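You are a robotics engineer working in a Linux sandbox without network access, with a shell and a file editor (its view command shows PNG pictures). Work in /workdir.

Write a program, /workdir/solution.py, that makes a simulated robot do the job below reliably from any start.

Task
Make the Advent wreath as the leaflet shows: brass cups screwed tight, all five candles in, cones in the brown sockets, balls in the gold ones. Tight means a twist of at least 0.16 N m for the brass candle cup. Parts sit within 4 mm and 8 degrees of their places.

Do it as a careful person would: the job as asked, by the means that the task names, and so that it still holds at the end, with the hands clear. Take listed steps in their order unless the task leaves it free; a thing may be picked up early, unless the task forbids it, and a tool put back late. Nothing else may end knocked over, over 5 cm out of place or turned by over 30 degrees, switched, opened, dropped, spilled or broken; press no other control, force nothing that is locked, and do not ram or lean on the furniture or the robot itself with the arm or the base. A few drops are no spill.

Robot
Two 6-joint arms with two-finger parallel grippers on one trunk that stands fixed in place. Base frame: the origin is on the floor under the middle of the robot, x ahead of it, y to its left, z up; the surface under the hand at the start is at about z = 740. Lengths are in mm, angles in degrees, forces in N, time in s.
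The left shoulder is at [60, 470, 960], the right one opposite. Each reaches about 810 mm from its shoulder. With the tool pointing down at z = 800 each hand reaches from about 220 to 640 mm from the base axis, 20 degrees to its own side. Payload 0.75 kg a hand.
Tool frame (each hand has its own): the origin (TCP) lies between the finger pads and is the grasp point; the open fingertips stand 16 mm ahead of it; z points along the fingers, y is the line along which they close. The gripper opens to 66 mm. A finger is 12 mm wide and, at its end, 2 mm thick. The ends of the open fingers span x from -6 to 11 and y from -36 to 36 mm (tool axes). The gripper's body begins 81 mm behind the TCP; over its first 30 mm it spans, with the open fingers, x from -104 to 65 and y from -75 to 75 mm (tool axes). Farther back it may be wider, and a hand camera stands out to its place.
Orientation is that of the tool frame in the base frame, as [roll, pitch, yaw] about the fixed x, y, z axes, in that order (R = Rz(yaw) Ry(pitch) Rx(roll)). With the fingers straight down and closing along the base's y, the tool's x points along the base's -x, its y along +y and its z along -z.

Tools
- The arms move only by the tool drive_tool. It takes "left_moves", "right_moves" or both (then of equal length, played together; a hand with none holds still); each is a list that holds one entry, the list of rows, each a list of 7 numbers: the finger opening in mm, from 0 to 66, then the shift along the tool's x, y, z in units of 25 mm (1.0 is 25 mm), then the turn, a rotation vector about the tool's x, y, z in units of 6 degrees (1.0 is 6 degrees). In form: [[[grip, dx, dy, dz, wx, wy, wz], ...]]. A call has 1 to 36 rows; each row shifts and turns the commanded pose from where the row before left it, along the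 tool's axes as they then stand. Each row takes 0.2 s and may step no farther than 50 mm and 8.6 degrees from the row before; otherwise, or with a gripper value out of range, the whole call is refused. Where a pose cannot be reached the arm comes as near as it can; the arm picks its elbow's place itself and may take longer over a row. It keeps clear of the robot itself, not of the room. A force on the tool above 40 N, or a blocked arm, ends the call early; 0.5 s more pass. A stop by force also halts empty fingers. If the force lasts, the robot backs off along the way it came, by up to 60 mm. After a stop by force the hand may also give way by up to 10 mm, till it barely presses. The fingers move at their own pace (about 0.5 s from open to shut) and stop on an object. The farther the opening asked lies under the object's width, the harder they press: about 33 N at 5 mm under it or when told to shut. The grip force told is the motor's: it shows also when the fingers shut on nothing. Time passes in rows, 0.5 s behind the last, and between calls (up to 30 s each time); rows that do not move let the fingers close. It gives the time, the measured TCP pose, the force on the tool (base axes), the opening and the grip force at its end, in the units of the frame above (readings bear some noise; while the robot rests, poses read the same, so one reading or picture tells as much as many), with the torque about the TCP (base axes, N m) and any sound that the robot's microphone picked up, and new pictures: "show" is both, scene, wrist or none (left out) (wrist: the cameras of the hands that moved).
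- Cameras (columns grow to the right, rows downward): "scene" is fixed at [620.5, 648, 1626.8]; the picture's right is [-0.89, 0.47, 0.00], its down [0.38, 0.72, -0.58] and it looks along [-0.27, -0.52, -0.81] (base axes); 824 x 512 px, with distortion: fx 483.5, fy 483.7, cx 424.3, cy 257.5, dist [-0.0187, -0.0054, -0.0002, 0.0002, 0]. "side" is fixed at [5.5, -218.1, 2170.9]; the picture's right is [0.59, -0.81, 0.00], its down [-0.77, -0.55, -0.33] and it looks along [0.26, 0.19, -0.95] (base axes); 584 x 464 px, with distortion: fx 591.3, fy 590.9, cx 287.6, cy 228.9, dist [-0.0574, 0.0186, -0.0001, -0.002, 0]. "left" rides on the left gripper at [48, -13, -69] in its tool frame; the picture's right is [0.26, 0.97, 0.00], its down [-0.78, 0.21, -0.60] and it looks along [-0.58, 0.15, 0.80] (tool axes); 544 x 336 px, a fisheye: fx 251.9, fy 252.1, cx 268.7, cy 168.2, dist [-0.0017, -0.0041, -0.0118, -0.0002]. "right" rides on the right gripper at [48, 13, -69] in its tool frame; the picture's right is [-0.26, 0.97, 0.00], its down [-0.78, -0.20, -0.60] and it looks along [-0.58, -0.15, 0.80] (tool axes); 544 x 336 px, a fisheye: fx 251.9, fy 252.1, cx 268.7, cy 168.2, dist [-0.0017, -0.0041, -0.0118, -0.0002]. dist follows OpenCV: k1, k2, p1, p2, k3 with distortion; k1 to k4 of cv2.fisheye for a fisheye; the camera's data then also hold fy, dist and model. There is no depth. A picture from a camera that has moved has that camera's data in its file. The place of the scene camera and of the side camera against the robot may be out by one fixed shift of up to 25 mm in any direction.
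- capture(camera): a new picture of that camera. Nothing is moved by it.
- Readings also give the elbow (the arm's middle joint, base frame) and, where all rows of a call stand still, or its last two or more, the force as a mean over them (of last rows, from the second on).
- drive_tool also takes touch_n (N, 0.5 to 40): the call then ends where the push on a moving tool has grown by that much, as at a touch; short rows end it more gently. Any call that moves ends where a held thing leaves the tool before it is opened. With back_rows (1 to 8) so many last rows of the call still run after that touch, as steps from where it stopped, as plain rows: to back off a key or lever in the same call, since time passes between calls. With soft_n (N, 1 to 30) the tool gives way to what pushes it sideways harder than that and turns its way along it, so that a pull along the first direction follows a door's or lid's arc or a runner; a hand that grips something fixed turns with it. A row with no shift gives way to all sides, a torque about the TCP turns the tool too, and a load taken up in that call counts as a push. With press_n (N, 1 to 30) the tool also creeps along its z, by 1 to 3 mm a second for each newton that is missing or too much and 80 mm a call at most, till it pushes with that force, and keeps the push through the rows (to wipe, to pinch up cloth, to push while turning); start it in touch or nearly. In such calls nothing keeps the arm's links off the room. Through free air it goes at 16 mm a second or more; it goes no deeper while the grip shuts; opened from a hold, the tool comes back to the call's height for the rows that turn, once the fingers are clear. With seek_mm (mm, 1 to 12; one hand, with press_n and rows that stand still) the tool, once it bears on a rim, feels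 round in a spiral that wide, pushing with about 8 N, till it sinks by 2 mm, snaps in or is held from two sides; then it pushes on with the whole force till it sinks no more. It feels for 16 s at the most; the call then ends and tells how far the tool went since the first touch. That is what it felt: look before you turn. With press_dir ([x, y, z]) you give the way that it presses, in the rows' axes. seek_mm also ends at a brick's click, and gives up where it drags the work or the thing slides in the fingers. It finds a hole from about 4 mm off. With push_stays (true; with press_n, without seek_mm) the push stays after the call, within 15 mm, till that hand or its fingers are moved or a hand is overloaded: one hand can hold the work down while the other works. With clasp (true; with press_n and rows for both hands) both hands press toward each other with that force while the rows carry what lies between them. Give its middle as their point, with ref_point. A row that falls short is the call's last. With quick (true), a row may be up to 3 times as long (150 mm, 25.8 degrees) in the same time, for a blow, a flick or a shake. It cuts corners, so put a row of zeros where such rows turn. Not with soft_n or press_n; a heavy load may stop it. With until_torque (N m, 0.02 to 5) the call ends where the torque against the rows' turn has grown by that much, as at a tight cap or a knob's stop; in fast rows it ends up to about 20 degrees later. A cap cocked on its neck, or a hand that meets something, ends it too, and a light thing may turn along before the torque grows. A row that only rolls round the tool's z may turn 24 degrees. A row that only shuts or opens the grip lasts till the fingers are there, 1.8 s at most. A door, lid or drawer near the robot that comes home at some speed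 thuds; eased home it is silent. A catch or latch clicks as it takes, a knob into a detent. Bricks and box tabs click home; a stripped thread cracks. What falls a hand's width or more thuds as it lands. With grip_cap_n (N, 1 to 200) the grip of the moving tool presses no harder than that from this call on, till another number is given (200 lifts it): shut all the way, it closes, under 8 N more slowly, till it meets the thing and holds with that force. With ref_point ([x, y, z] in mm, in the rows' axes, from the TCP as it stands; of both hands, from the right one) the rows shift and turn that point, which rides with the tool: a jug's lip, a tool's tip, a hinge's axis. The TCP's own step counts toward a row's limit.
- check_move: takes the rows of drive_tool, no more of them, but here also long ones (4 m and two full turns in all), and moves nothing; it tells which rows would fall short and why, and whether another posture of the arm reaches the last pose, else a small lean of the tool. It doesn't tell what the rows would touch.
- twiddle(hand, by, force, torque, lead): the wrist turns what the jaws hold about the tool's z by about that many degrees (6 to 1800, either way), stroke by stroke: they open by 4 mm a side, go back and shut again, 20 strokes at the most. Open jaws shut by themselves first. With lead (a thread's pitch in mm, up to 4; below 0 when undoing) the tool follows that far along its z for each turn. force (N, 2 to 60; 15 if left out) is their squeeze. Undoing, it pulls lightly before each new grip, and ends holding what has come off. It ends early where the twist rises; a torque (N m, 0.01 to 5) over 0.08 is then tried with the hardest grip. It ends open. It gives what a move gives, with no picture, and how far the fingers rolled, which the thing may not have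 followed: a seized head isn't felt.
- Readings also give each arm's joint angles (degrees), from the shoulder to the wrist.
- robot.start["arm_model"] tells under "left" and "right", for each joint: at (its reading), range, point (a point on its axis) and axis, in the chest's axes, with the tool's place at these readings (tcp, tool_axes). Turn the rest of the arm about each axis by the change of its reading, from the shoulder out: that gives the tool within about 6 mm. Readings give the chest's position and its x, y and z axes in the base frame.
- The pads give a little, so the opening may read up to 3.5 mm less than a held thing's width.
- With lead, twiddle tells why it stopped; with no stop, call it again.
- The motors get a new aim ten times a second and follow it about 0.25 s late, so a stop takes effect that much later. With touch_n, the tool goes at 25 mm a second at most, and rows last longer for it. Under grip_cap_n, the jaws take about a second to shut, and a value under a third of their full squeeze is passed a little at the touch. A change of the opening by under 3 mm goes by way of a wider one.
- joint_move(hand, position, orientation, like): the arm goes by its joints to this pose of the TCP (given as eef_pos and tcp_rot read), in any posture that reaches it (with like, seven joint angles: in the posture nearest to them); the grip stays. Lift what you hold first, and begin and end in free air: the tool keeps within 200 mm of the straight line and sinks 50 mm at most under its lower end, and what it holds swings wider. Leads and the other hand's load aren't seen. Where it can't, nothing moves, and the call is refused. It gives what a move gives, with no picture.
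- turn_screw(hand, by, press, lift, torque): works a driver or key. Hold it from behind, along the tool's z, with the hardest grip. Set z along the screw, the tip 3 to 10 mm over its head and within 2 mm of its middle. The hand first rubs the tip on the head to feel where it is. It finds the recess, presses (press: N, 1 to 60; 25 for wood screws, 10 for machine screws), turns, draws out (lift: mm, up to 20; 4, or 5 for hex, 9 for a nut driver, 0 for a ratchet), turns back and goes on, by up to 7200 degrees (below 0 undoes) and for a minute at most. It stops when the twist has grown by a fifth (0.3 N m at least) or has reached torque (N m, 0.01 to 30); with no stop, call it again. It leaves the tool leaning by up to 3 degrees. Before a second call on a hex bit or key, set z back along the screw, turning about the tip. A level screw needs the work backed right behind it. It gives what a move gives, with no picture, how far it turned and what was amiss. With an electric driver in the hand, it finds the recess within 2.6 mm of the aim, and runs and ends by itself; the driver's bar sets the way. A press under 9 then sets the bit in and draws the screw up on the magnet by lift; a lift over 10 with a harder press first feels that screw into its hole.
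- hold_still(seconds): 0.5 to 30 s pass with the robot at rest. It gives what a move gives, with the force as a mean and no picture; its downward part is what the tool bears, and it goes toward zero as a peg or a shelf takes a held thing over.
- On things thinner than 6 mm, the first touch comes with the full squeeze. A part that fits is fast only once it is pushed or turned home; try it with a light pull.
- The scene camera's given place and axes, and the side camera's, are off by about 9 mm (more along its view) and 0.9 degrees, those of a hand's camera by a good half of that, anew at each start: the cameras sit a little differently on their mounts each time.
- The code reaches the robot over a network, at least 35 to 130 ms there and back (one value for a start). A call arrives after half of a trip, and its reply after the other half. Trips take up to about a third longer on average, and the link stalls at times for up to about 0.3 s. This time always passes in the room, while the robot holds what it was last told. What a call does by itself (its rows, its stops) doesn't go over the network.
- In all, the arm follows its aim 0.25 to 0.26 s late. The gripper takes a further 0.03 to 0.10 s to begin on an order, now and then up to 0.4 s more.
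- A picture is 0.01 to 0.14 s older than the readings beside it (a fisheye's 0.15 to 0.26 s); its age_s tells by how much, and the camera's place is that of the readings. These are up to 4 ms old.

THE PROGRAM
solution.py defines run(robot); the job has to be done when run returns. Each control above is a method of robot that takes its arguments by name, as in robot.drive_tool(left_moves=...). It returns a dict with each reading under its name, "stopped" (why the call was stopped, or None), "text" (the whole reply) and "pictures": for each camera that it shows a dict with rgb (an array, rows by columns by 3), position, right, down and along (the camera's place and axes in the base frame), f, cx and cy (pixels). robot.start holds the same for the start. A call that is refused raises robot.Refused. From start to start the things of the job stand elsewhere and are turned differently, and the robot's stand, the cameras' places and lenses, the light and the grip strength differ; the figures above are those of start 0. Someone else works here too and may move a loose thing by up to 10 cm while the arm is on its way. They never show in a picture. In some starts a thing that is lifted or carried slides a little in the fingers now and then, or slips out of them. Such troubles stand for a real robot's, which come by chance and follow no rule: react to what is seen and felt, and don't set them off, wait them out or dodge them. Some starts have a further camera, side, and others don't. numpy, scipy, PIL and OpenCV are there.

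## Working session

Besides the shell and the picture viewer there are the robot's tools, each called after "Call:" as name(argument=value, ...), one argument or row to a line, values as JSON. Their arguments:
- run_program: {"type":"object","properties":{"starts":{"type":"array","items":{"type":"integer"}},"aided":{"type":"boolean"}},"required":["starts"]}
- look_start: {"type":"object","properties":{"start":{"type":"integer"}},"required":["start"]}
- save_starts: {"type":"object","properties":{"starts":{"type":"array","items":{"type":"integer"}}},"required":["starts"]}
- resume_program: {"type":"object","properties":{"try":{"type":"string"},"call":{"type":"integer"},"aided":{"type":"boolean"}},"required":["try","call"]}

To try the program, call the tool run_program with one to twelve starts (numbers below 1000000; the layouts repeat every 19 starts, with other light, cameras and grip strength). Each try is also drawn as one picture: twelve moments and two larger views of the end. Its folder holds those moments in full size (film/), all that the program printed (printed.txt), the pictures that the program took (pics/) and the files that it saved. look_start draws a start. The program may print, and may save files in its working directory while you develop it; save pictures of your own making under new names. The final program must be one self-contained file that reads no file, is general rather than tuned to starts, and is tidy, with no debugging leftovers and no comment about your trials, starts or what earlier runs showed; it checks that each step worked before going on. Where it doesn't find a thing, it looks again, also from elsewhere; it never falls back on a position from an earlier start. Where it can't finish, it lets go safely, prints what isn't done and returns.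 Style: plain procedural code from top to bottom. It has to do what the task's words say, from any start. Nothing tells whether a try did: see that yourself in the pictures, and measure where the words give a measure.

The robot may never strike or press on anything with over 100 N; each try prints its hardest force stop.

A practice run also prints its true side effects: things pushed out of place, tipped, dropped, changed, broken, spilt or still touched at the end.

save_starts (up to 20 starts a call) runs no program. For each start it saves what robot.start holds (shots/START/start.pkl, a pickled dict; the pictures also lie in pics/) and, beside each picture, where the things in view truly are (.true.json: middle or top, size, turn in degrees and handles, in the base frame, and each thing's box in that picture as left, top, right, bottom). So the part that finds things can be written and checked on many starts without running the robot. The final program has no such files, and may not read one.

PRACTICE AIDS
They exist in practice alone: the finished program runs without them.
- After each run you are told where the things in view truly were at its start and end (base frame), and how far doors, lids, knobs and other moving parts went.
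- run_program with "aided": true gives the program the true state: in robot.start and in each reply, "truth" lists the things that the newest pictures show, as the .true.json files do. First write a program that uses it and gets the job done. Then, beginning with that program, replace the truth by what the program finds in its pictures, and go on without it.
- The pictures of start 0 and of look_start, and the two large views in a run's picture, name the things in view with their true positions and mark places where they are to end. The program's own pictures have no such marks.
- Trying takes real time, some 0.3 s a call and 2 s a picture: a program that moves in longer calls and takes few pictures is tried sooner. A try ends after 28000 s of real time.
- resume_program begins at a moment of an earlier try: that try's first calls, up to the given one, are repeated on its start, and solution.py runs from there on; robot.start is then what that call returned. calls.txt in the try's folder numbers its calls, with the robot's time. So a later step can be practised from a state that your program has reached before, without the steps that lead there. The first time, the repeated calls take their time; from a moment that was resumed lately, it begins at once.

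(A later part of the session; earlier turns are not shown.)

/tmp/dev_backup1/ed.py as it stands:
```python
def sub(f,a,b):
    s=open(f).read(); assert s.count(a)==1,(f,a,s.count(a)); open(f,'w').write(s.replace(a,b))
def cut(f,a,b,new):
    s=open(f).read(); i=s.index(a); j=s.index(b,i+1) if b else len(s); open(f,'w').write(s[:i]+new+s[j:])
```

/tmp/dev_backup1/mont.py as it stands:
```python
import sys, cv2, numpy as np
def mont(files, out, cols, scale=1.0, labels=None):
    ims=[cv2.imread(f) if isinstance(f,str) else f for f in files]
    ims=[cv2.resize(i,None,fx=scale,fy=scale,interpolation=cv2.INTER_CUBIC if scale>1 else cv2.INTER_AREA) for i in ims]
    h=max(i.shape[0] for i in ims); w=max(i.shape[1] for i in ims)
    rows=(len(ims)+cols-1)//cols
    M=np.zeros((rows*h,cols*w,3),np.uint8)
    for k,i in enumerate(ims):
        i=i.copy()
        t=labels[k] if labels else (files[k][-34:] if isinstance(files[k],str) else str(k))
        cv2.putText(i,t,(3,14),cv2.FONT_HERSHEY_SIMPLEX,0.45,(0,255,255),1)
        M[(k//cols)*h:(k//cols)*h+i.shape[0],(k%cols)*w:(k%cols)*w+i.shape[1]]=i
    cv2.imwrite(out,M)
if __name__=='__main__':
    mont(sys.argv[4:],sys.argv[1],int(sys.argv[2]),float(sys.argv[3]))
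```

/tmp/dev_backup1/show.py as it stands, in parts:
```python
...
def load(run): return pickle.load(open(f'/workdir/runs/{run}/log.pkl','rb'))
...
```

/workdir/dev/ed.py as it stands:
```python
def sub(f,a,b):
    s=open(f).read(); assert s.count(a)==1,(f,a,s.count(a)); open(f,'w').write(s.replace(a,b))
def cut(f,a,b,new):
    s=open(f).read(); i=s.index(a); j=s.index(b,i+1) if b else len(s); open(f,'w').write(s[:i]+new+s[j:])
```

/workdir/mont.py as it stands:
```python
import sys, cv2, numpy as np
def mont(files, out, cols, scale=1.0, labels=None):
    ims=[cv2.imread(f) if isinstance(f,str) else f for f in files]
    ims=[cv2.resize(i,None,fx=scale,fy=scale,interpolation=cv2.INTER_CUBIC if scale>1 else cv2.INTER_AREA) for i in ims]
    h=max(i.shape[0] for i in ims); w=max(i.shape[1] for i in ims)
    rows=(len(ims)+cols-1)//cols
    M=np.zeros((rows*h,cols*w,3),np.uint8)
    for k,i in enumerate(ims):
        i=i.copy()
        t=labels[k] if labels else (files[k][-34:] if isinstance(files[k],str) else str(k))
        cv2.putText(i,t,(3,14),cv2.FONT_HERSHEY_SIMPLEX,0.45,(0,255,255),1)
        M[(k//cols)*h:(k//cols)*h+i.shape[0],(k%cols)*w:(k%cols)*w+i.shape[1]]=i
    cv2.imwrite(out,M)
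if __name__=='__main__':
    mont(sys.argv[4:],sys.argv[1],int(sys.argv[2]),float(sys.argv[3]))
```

```bash
cd /workdir/dev; sed -n 1,42p e1.py; ./lg 015_start0 | grep -E 'dish|turned|TROUBLE|tight ' | cut -c1-260
```

```text
from ed import *
sub('p2_motion.py','''            arm["command"] = arm["q"].copy()
            if arm["held"]''','''            arm.update(command=arm["q"].copy(), adrift=True)
            if arm["held"]''')
sub('p2_motion.py','''        arm["command"] = command
    except''','''        arm.update(command=command, adrift=False)
    except''')
sub('p2_motion.py','''    arm["command"] = arm["q"].copy() if reply["stopped"] else arm["command"] + np.radians([0, 0, 0, 0, 0, degrees])
''','''    arm["command"] = arm["command"] + np.radians([0, 0, 0, 0, 0, degrees])
    if reply["stopped"]:
        arm.update(command=arm["q"].copy(), adrift=True)
''')
sub('p2_motion.py','''        arm["bias"] += 0.2 * np.clip(arm["q"] - path[-1], -0.01, 0.01) * (np.abs(run) > np.radians(1.5))
''','''        arm["bias"] += 0.2 * np.clip(arm["q"] - path[-1], -0.01, 0.01) * (np.abs(run) > np.radians(1.5)) * (not arm["adrift"])
''')
sub('p4_ring.py','''"grip": OPEN, "held": None,''','''"grip": OPEN, "held": None, "adrift": True,''')
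sub('p6_plan.py','''    arm = ARM[hand]
    goal = joints_for(hand, p, R)
''','''    arm = ARM[hand]
    if arm["adrift"]:
        anchor(hand)
    goal = joints_for(hand, p, R)
''')
cut('p7_skills.py','def bring_round','def tighten','''def workable(studs, degrees):
    """Those of these studs that the wrist could work on from straight above, were the ring turned so far."""
    p, R = WORLD["ring"]
    set_ring(p + 8 * radial(np.radians(bearing(SCREWER, p))) * bool(degrees), rot_z(np.radians(degrees)) @ R)
    sweeps = {k: np.ptp(free_sweep(spot(k, 0), mounted("cup").get(k))) for k in studs}
    set_ring(p, R)
    return [k for k in studs if sweeps[k] >= (220 if degrees else 160)]


def bring_round(studs):
    """One of these studs that can be worked on; the ring is turned if there is none."""
    if not workable(studs, 0):
        turn_ring(max(range(-180, 181, 15), key=lambda degrees: (len(workable(studs, degrees)), -abs(degrees))))
    if not workable(studs, 0):
        raise Trouble("no stud is within reach")
    return workable(studs, 0)[0]


''')
c161 t239 tight [('fir wr', [390.0, 13.0, 759.0], 179.0, 0, [740.0, 778.0])]
c228 t350 tight [('fir wr', [391.0, 16.0, 759.0], 179.0, 0, [740.0, 778.0]), ('brass ', [476.0, -71.0, 780.0], 69.0, 0, [762.0, 798.0])]
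c245 t366 dish 0 61.60 32.60 [0.9 0.85 1.72]
c246 t369 turned 60.00 60.40 [-5.6 -8.7 0.2 -0.03 -0.06 -0.45] [1.13 -0.62 -0.79]
c272 t395 dish 0 61.70 32.90 [0.55 -0.1 -1.36]
c273 t397 turned 41.64 60.10 [-0.1 0.6 2.8 -0.03 0.28 -0.54] [3.6 -2.07 0.09]
c299 t424 dish 0 60.20 33.20 [-1.43 -1.39 -1.16]
c300 t425 turned 31.12 59.70 [1.3 4.2 5.5 -0.26 -0.06 -0.63] [1.65 -1.16 -0.29]
c319 t443 dish 0 59.70 32.90 [-1.25 -0.77 -0.66]
c320 t445 turned 38.85 60.60 [-5.5 -8.1 -0.5 0.09 -0.17 -0.17] [0.73 -5.68 -0.37]
c339 t462 dish 0 61.50 33.00 [-0.74 -1.01 -1.24]
c340 t463 turned 6.78 61.30 [6.6 9.5 -0.4 0.18 0.46 -0.43] [0.34 0.06 -0.21]
c363 t482 dish 0 61.30 33.00 [0.83 0.76 2.05]
c364 t483 turned 6.20 61.40 [6.4 8.9 -0.6 -0.08 0.04 -0.61] [0.58 0.38 -0.31]
c368 t486 TROUBLE the ring does not turn
c473 t676 tight [('fir wr', [400.0, 3.0, 759.0], -65.0, 0, [740.0, 778.0])]
c535 t798 tight [('fir wr', [395.0, 6.0, 759.0], -67.0, 0, [740.0, 778.0]), ('brass ', [349.0, -107.0, 780.0], 30.0, 0, [762.0, 798.0])]
c549 t812 dish 0 62.10 33.20 [0.12 -0.22 -0.44]
c550 t815 turned -55.99 57.40 [5.1 8.8 -0.4 -0.2 -0.04 0.44] [-3.21 0.96 -0.8 ]
c574 t840 dish 4 60.10 33.10 [0.4 0.41 0.97]
c575 t842 turned -48.00 59.00 [-0.5 -0.6 4.3 0.22 0.38 0.5 ] [-4.16 2.08 -1.33]
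c596 t864 dish 4 61.50 32.60 [-0.25 -0.18 0.34]
c597 t866 turned -37.06 60.60 [-7.4 -9.3 1. -0.05 -0.01 0.5 ] [-2.66 0.92 -1.04]
c616 t887 dish 8 61.30 33.00 [0.02 -0.53 -0.03]
c617 t890 turned -58.00 0.00 [-5.1 -3.5 1. -0.11 -0.13 0.01] [-12.1 5.77 -1.28]
c642 t916 dish 16 61.90 32.90 [-0.42 -1.26 -0.5 ]
c643 t918 turned -48.30 61.10 [-5.4 -8.7 1.9 0.21 0.16 0.55] [-2.52 1.98 0.74]
c663 t940 dish 16 60.40 32.50 [-1.09 -1.3 -0.12]
c664 t941 turned -27.22 61.70 [-5.5 -9.8 0.7 0.1 0.08 0.41] [-3.07 -0.38 -0.05]
c668 t945 TROUBLE the ring does not turn
c722 t1028 dish 12 61.10 33.10 [-1.02 -0.98 -1.69]
c723 t1029 turned -8.97 61.10 [5.8 6.5 1.6 -0.13 0.04 0.64] [-0.18 1.48 -0.81]
```

View /workdir/start0/pics/000_scene.png

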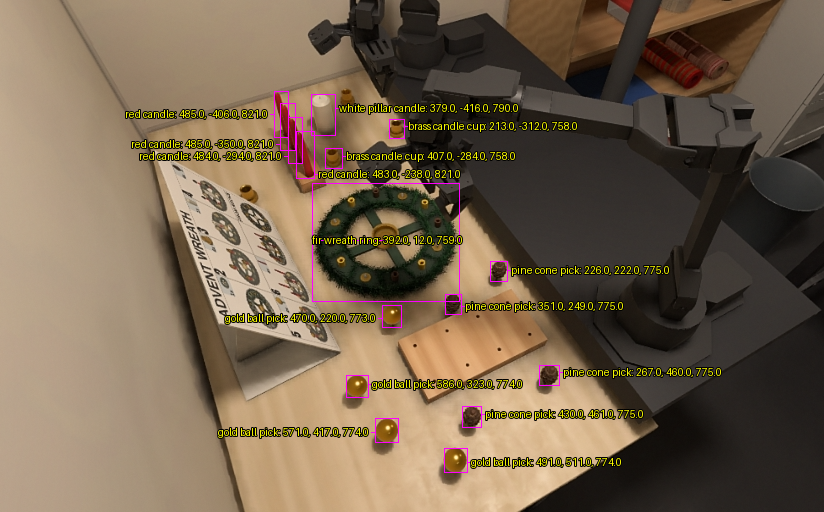

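```bash
cd /workdir/dev; cat k1.py | head -20; python3 - <<'E'
import pickle,numpy as np
f=open('/workdir/runs/015_start0/raw.pkl','rb'); R={}
try:
    while 1:
        n,name,k,r,c=pickle.load(f); R[n]=(name,k,r)
except EOFError: pass
for n in (245,272,299,319,339,363,549,574,596):
    a,b=R[n][2],R[n+1][2]
    print(n,'yaw',a['right_tcp_rot'][2],b['right_tcp_rot'][2],'cmd',round(sum(x[6] for x in R[n+1][1]['right_moves'][0])*6,1),'dt',round(b['t']-a['t'],1),a['right_eef_pos'],b['right_eef_pos'])
E
ls /workdir/runs/015_start0 | head -20; ./lg 014_start2 | grep -E 'lower|try ' | cut -c1-110 | head -40
```

```text
from dv import *
def raws(run):
    f=open(rundir(run)+'/raw.pkl','rb'); out=[]
    while True:
        try: out.append(pickle.load(f))
        except EOFError: return out
if __name__=='__main__':
  for run in ('006_start1','006_start2','006_start5'):
    R=raws(run); getview(run,1)
    for h in SIDE:
        D=[];T=[]
        for a,b in zip(R,R[1:]):
            if a[3]['stopped']: break
            if h+'_moves' not in a[2]: continue
            note(a[3]); q=ARM[h]['q']; J=jacobian(h,q); J[:3]/=1000
            D.append(b[4][h]-q); T.append(-J.T@ARM[h]['wrench'])
        D=np.array(D);T=np.array(T)
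        K=[np.polyfit(D[:,j],T[:,j],1) for j in range(6)]
        print(run,h,len(D),'K',np.array(K)[:,0].round(1),'b',np.array(K)[:,1],'res',np.array([np.std(T[:,j]-np.polyval(K[j],D[:,j])) for j in range(6)]),'sdD',np.degrees(D.std(0)),'mD',np.degrees(D.mean(0)))
245 yaw -150.0 -91.4 cmd -60.3 dt 2.8 [391.7, 17.7, 771.1] [393.0, 17.3, 770.3]
272 yaw -140.9 -101.1 cmd -41.5 dt 2.0 [393.2, 13.5, 768.0] [397.0, 11.5, 768.1]
299 yaw -136.2 -107.1 cmd -31.3 dt 1.7 [396.1, 9.8, 768.2] [397.8, 8.7, 767.9]
319 yaw -140.3 -102.0 cmd -39.2 dt 2.0 [397.3, 9.0, 768.7] [398.1, 3.6, 768.3]
339 yaw -124.4 -119.1 cmd -6.8 dt 0.9 [398.0, 3.8, 768.1] [398.3, 3.7, 767.9]
363 yaw -124.3 -119.2 cmd -6.5 dt 0.9 [399.8, 6.0, 771.4] [400.3, 6.3, 771.1]
549 yaw -92.8 -147.3 cmd 56.2 dt 2.6 [395.2, 6.8, 768.9] [391.8, 7.6, 768.1]
574 yaw -97.2 -143.5 cmd 47.6 dt 2.1 [402.9, 13.3, 770.4] [398.0, 16.1, 769.0]
596 yaw -102.7 -138.0 cmd 36.7 dt 2.0 [408.1, 21.4, 769.8] [404.8, 22.9, 768.7]
calls.txt
dbg
debug.txt
film
film.png
pics
printed.txt
raw.pkl
replies.txt
solution.py
c117 t166 lower [-0.23 -0.75 -2.71] [-1.4 -1.9 -0.6] 49.30 
c118 t167 lower [0.52 -0.2 -8.38] [-2.1 -1.3 -0.9] 49.30 
c119 t169 lower [1.48 0.88 -10.41] [-2.9 -2.3 4.6] 49.30 
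c120 t170 lower [1.83 1.88 -10.38] [-4.3 -2.9 8.8] 49.30 
c120 t170 try pillar 0 10.38
c148 t206 lower [1.1 -1.65 -1.24] [-0.3 1.3 1.3] 34.20 
c149 t208 lower [0.58 -1.94 -4.9 ] [-0.7 3. 1.9] 34.20 
c150 t209 lower [1.88 -1.65 -7.03] [0.7 0.2 1.7] 34.20 
c151 t210 lower [0.66 -1.78 -9.29] [0.3 -0.7 1.8] 34.20 
c152 t211 lower [0.97 -0.77 -13.76] [-1.4 4. 1.6] 34.20 
c153 t212 lower [0.82 -1.48 -16.75] [-1. 2. 1.8] 34.20 
c154 t214 lower [0.74 -1.65 -19.24] [-0.6 1. 1.7] 34.20 
c155 t215 lower [0.99 -1.79 -19.33] [-0.5 1.8 5. ] 34.20 
c155 t215 try ball 0 19.33
c184 t249 lower [0.06 -0.42 -2.51] [-2. -1.6 0.3] 33.80 
c185 t250 lower [1.42 0.5 -6.02] [-2.1 -0.3 2. ] 33.80 
c186 t251 lower [1.37 0.84 -10.24] [-0.4 -0.8 1.6] 33.80 
c187 t253 lower [1.1 0.7 -14.47] [-1.9 -1.2 1.6] 33.80 
c188 t254 lower [1.94 1.4 -18.33] [1. -0.3 2.2] 33.80 
c189 t255 lower [1.63 1.6 -18.94] [-3.8 -3.5 7.3] 33.80 
c189 t255 try ball 0 18.94
c217 t289 lower [0.54 -0.55 1.58] [-0.4 -0.4 0.3] 33.40 
c217 t289 try ball 0 -1.58
c225 t296 lower [-0.52 -0.38 -2.19] [-2.6 2.3 1.8] 33.40 
c226 t297 lower [0.69 -0.94 -5.12] [-1.1 1.8 2. ] 33.40 
c227 t298 lower [0.72 -0.69 -8. ] [1.5 -1.3 1.5] 33.40 
c228 t300 lower [0.72 -0.46 -11.98] [-3.3 2.2 2.2] 33.40 
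c229 t301 lower [0.36 -0.32 -16.53] [-4.1 4. 2.5] 33.40 
c230 t302 lower [0.44 -0.78 -18.31] [-2.4 2.4 3. ] 33.40 
c230 t302 try ball 1 18.31
c260 t335 lower [0.83 -1.07 -0.39] [-0.4 3.5 1.1] 33.90 
c261 t336 lower [1.62 -2.3 -2.52] [0.8 -0.2 0.7] 33.90 
c262 t337 lower [0.52 -0.56 -6.75] [-1.9 6.2 1.2] 33.90 
c263 t338 lower [0.49 -0.61 -10.31] [0. 3.3 1.9] 33.90 
c264 t340 lower [0.48 -0.53 -13.21] [-2.1 4.2 1.3] 33.90 
c265 t341 lower [0.77 -1.01 -15.81] [-1.1 1.3 1.2] 33.90 
c266 t342 lower [0.86 -1.4 -17.43] [-0.9 1.7 2.4] 33.90 
c266 t342 try ball 0 17.43
c296 t379 lower [-0.14 0.7 -2.83] [-2.2 3.9 2. ] 33.90 
c297 t380 lower [0.71 -0.55 -7.24] [0.7 1.4 1.2] 33.90 
```

```bash
cd /workdir/dev; ./lg 015_start3 'stroke|twists| ring |box|leaflet|press' 200 | grep -E -B7 'TROUBLE' | sed -E 's/\[\(.fir wr[^)]*\)//' | head -34; echo; ./lg 015_start5 'stroke|twists| ring |box|leaflet|press' 200 | grep -E -B5 'TROUBLE' | tail -7
```

```text
c177 t276 #44 right held cup [n69 s0.68 p[525.7 -141.1 799. ] sp[0.1 0.1 0.1]] [69, 79] [0.6 0.43 35.28] [0.6 0.43 35.28] [0. -0. -1.] 27.20
c181 t279 #45 right held cup [n74 s0.73 p[509.2 -157.8 780.2] sp[0.1 0.1 0.1]] [74, 86] [0.6 0.43 35.28] [0.6 0.43 35.28] [0. -0. -1.] 27.20
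c185 t283 before [-1.4 2.07 0. ] [0.39 2.96 5.18]
c186 t292 after [0.18 0.35 -6.05] [-0.3 -0.9 1. ]
c188 t293 #46 right held cup [n86 s0.82 p[511.7 -156.8 769.4] sp[0.5 0.4 0.9]] [38, 86] SLID [0.6 0.43 35.28] [1.4 0.35 32.84] [0.01 0. -1. ] 27.30
c188 t293 try cup 0 6.05
c193 t298 #47 placed cup [n6 s0.07 p[511. -157.2 764.8] sp[1.4 1.1 1.7]] [-0.09 0.01 2.77] 0.03 , ('brass ', [521.0, -149.0, 785.0], 38.0, 2
c193 t298 TROUBLE the cup does not sit right
c238 t370 #60 right locate cup [n48 s0.44 p[519.2 -150.8 763. ] sp[0.7 0.5 1.3]] [510.91 -159.81 762. ] [0.01 -0.03 1. ]
c238 t370 TROUBLE a cup is not where it was thought to be

c396 t623 #98 left held ball [n117 s0.57 p[404.5 25.7 759.7] sp[0.2 0.2 0.1]] [48, 117] SLID [23.05 -1.86 47.47] [24.69 7.84 44.96] [-0.51 -0.17 -0.85] 35.90
c396 t623 try ball 0 20.31
c401 t627 #99 placed ball [n1 s0.01 p[390.5 21.6 760.1] sp[2.4 1.8 1.6]] [-0.08 -0.19 0.13] 0.00 [('fir wr', [411.0, -98.0, 759.0], -96.0, 0, [740.0, 778.0])]
c401 t627 TROUBLE the ball does not sit right
c443 t670 pick left ball [389.21 -89.49 740.02] None 20
c446 t694 #112 left locate ball [n39 s0.29 p[388.1 -83.6 739.8] sp[0.5 0.8 1. ]] [389.21 -89.49 740.02] [-0. -0. 1.]
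c446 t694 TROUBLE a ball is not where it was thought to be
```

```bash
cd /workdir/dev; python3 dv.py 015_start3 3 0.9 44 45 46 47 60 61 2>&1 | tail -2; cp /workdir/v/m1.png /workdir/v/m2.png; python3 dv.py 015_start5 3 0.9 98 99 112 2>&1 | tail -2; ./lg 015_start3 'stroke|twists|box|leaflet|press' 200 | sed -n '/#44/,/#61/p' | grep -E 'ring|find'
```

```text
c177 t276 #44 right ring [n80 s0.73 p[428.6 -67.2 740.4] sp[0.3 0.3 0.5]] [-0.02 -0.05 -2.47]
c181 t279 #45 right ring [n69 s0.71 p[428.8 -67.2 741.2] sp[0.2 0.3 0.3]] [0.02 0.04 -2.56]
c193 t298 #47 right ring [n78 s0.49 p[428.9 -66.3 741.1] sp[0.2 0.4 0.5]] [0.05 0.02 -2.33]
c235 t345 find ring [n334 s0.75 p[428.2 -70.1 739.8] sp[0.3 0.2 0.6]] [-0.22 -0.3 -2.31]
c280 t424 find ring [n663 s0.75 p[428.3 -69.8 739.9] sp[0.2 0.1 0.3]] [-0.17 -0.07 -2.34]
c293 t464 #76 right ring [n141 s0.83 p[427.8 -70. 739.4] sp[0.3 0.2 0.4]] [-0.02 -0.03 -2.26]
c297 t467 #77 right ring [n128 s0.80 p[427.7 -69.7 739.3] sp[0.2 0.1 0.2]] [-0.09 -0.09 -2.33]
c307 t493 #79 right ring [n192 s0.77 p[427.7 -69.6 739.1] sp[0.2 0.1 0.3]] [-0.05 0.02 -3.04]
c344 t570 #82 right ring [n307 s0.91 p[427.4 -71.5 739.8] sp[0.1 0.1 0.2]] [-0.06 -0.06 -3.47]
```

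View /workdir/v/m2.png

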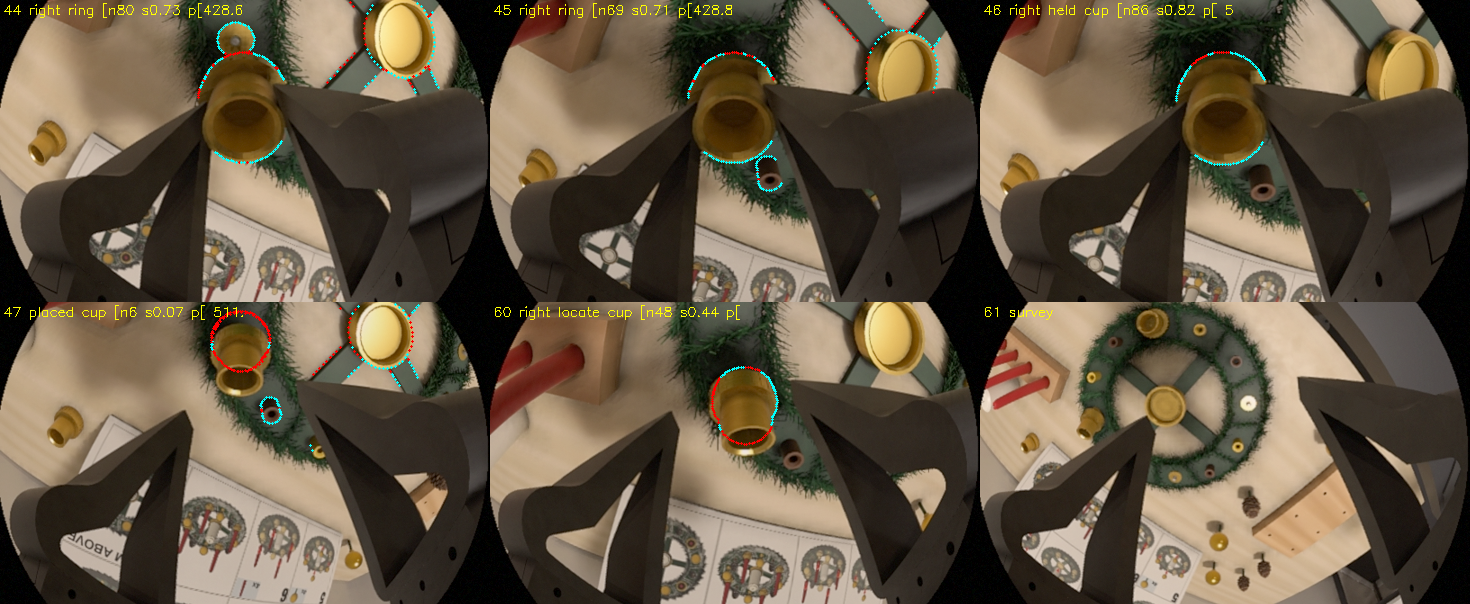

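View /workdir/v/m1.png

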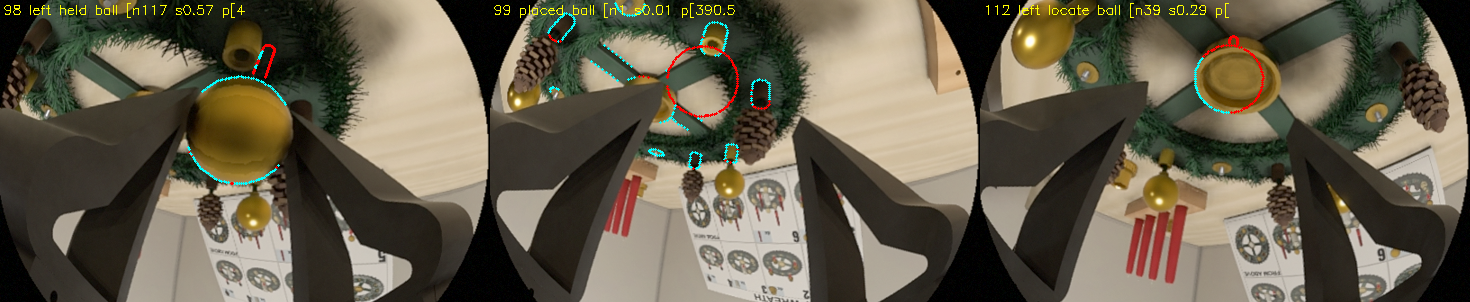

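```bash
cd /workdir/dev; for r in 015_start3 015_start0; do grep -E 'press \[|after|try cup|held cup' /workdir/runs/$r/debug.txt | grep -B3 'try cup' | grep -v '^--' | sed -E 's/ +/ /g; s/sp\[[^]]*\]//; s/the commanded pose.*//; s/the right tool went since//' | cut -c1-230; done | grep -v try; grep -A0 'placed cup' /workdir/runs/015_start3/debug.txt | sed -E 's/ +/ /g' | cut -c100-330
```

```text
c117 t175 press ["right joints allow a turn about the tool's z of: [170.0, -170.0]", ' the first touch: [-3.1, -4.1, -6.0]', 'stopped in row 3 (right hand): it sank and bears again, or is held from two sides; 
c117 t175 after [ 0.93 0.7 -7.17] [-0.9 0. -0.8]
c119 t176 #36 right held cup [n98 s0.95 p[ 339.8 -155.3 768.8] ] [19, 98] SLID [-0.33 0.21 32.86] [ 1.59 0.12 29.09] [ 0.02 0.02 -1. ] 27.40
c186 t292 press ["right joints allow a turn about the tool's z of: [190.0, -150.0]", ' the first touch: [-1.1, -3.6, -6.1]', 'stopped in row 3 (right hand): it sank and bears again, or is held from two sides; 
c186 t292 after [ 0.18 0.35 -6.05] [-0.3 -0.9 1. ]
c188 t293 #46 right held cup [n86 s0.82 p[ 511.7 -156.8 769.4] ] [38, 86] SLID [ 0.6 0.43 35.28] [ 1.4 0.35 32.84] [ 0.01 0. -1. ] 27.30
c300 t487 press ["right joints allow a turn about the tool's z of: [170.0, -170.0]", ' the first touch: [-0.3, -0.2, -2.5]']
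c300 t487 after [-0.47 -1.1 -7.77] [-3.7 -5.9 11.6]
c302 t488 #78 right held cup [n80 s0.81 p[345.2 19.3 764.8] ] [36, 80] SLID [-0.53 0.29 33.26] [ 0.2 0.09 30.82] [ 0.03 0.01 -1. ] 27.20
c118 t163 press ["right joints allow a turn about the tool's z of: [180.0, -170.0]", ' the first touch: [-2.7, -3.8, -5.7]', 'stopped in row 3 (right hand): it sank and bears again, or is held from two sides; 
c118 t163 after [ 0.21 0.74 -5.05] [ 0. -0.8 2.8]
c120 t164 #36 right held cup [n75 s0.68 p[305.4 -75.1 766.2] ] [75, 89] [ 3.82 0.16 32.18] [ 3.82 0.16 32.18] [-0.17 -0. -0.99] 27.10
c185 t275 press ["right joints allow a turn about the tool's z of: [190.0, -150.0]", ' the first touch: [-1.5, -3.8, -5.7]', 'stopped in row 3 (right hand): it sank and bears again, or is held from two sides; 
c185 t275 after [ 0.44 0.94 -6.15] [-2.7 -1.9 -1.4]
c187 t276 #46 right held cup [n95 s0.88 p[473. -73.8 767.7] ] [50, 95] SLID [ 0.55 -0.14 32.46] [ 1.37 0.28 30.64] [-0.01 0.01 -1. ] 27.60
c431 t603 press ["right joints allow a turn about the tool's z of: [170.0, -170.0]", ' the first touch: [0.1, -0.2, -5.3]']
c431 t603 after [ 0.56 1.26 -6.71] [ 0.3 -3.7 10.1]
c433 t604 #86 right held cup [n95 s0.85 p[283. 45.7 765.6] ] [59, 95] SLID [ 3.61 0.26 34.02] [ 4.3 0.33 32.1 ] [-0.22 -0.01 -0.98] 27.10
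c494 t723 press ["right joints allow a turn about the tool's z of: [170.0, -170.0]", ' the first touch: [0.5, 0.0, -1.3]']
c494 t723 after [ 0.91 0.63 -6.16] [ 1.6 -4.4 10.4]
c496 t724 #96 right held cup [n107 s0.92 p[ 353.5 -110.1 765.5] ] [56, 107] SLID [ 5.34 0.27 34.79] [ 6.67 -0.14 33.56] [-0.24 0.01 -0.97] 27.20
 [('fir wr', [427.0, -68.0, 759.0], -91.0, 0, [740.0, 778.0]), ('brass ', [338.0, -153.0, 783.0], -145.0, 0, [765.0, 801.0])]

'fir wr', [427.0, -67.0, 759.0], -92.0, 0, [740.0, 778.0]), ('brass ', [521.0, -149.0, 785.0], 38.0, 25, [759.0, 810.0])]

fir wr', [427.0, -66.0, 759.0], -93.0, 0, [740.0, 778.0])]
```

```bash
cd /workdir/runs; for r in 01[0-4]_start*; do echo -n "$r: "; grep -E ' try |TROUBLE' $r/debug.txt | sed -E 's/c[0-9]+ t[0-9]+ +//; s/try //; s/TROUBLE.*/T!/' | awk '{printf "%s ", ($2==0? "| "$1" ":"") ($1=="T!"?"T!":$3)}'; echo; done | cut -c1-420
```

```text
010_start0: 
010_start9: 
011_start0: 
011_start9: 
012_start0: 
012_start3: 
013_start0: | cup 0.18 4.00 T! T! | cup 3.50 T! T! T! T! 
013_start3: | cup 1.79 5.29 | cup -1.04 0.10 -1.56 -0.44 0.39 0.02 0.29 0.91 3.96 | cup -0.51 -1.35 -1.43 -1.06 -0.75 3.40 T! T! T! T! T! T! 
014_start0: | cup 2.18 3.00 1.87 -1.45 3.68 T! | cup 4.40 T! | cup 5.09 | candle 22.81 | candle 30.26 
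014_start1: | pillar 12.18 | cone 16.99 | cone 16.88 | cone 18.09 | cone 1.84 1.55 17.90 | ball -2.01 -1.69 -1.56 2.14 3.17 -16.57 -1.48 0.42 0.65 4.22 -11.35 1.28 T! | ball 4.84 19.17 | ball 19.62 | ball 19.31 | ball 18.71 | ball 19.65 | ball 18.78 | ball 19.93 | ball 18.66 | ball 4.78 2.15 2.34 3.37 19.01 | ball 18.91 | ball 3.51 19.05 | ball 18.54 | ball 8.95 19.28 | ball 19.18 | ball 11.05 | ball 18.95 | ball -3.
014_start2: | pillar 10.38 | ball 19.33 | ball 18.94 | ball -1.58 18.31 | ball 17.43 | ball 18.54 | cone 18.42 | cone 17.51 | cone 18.69 | cone 16.25 | cone 18.19 | cone 18.04 
014_start3: | cup 5.30 T! | cup 3.23 4.63 | cup -1.12 -2.04 -2.61 -2.76 -2.49 1.07 -2.97 -2.80 -1.68 T! | cup -0.71 -2.75 -2.52 -2.76 -2.10 1.92 -1.35 -2.21 
014_start5: | ball 1.33 1.23 1.22 1.31 1.36 14.76 | ball 18.56 T! T! | ball 4.83 4.09 3.76 19.25 | ball 19.73 | ball 4.15 18.69 | ball 19.32 | ball 18.70 | ball -1.49 18.90 | ball 0.53 -4.26 3.86 -0.42 3.95 18.27 | ball 4.89 0.72 3.80 18.99 | ball 1.17 18.76 | ball 17.60 | ball 18.48 | ball 2.62 14.57 | ball -2.23 1.23 -0.09 1.64 18.49 | ball -2.48 5.72 10.47 12.75 | ball 18.49 | ball 0.20 6.36 3.80 0.73 1.20 3.02 -4grep: 010_start0/debug.txt: No such file or directory
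grep: 010_start9/debug.txt: No such file or directory
```

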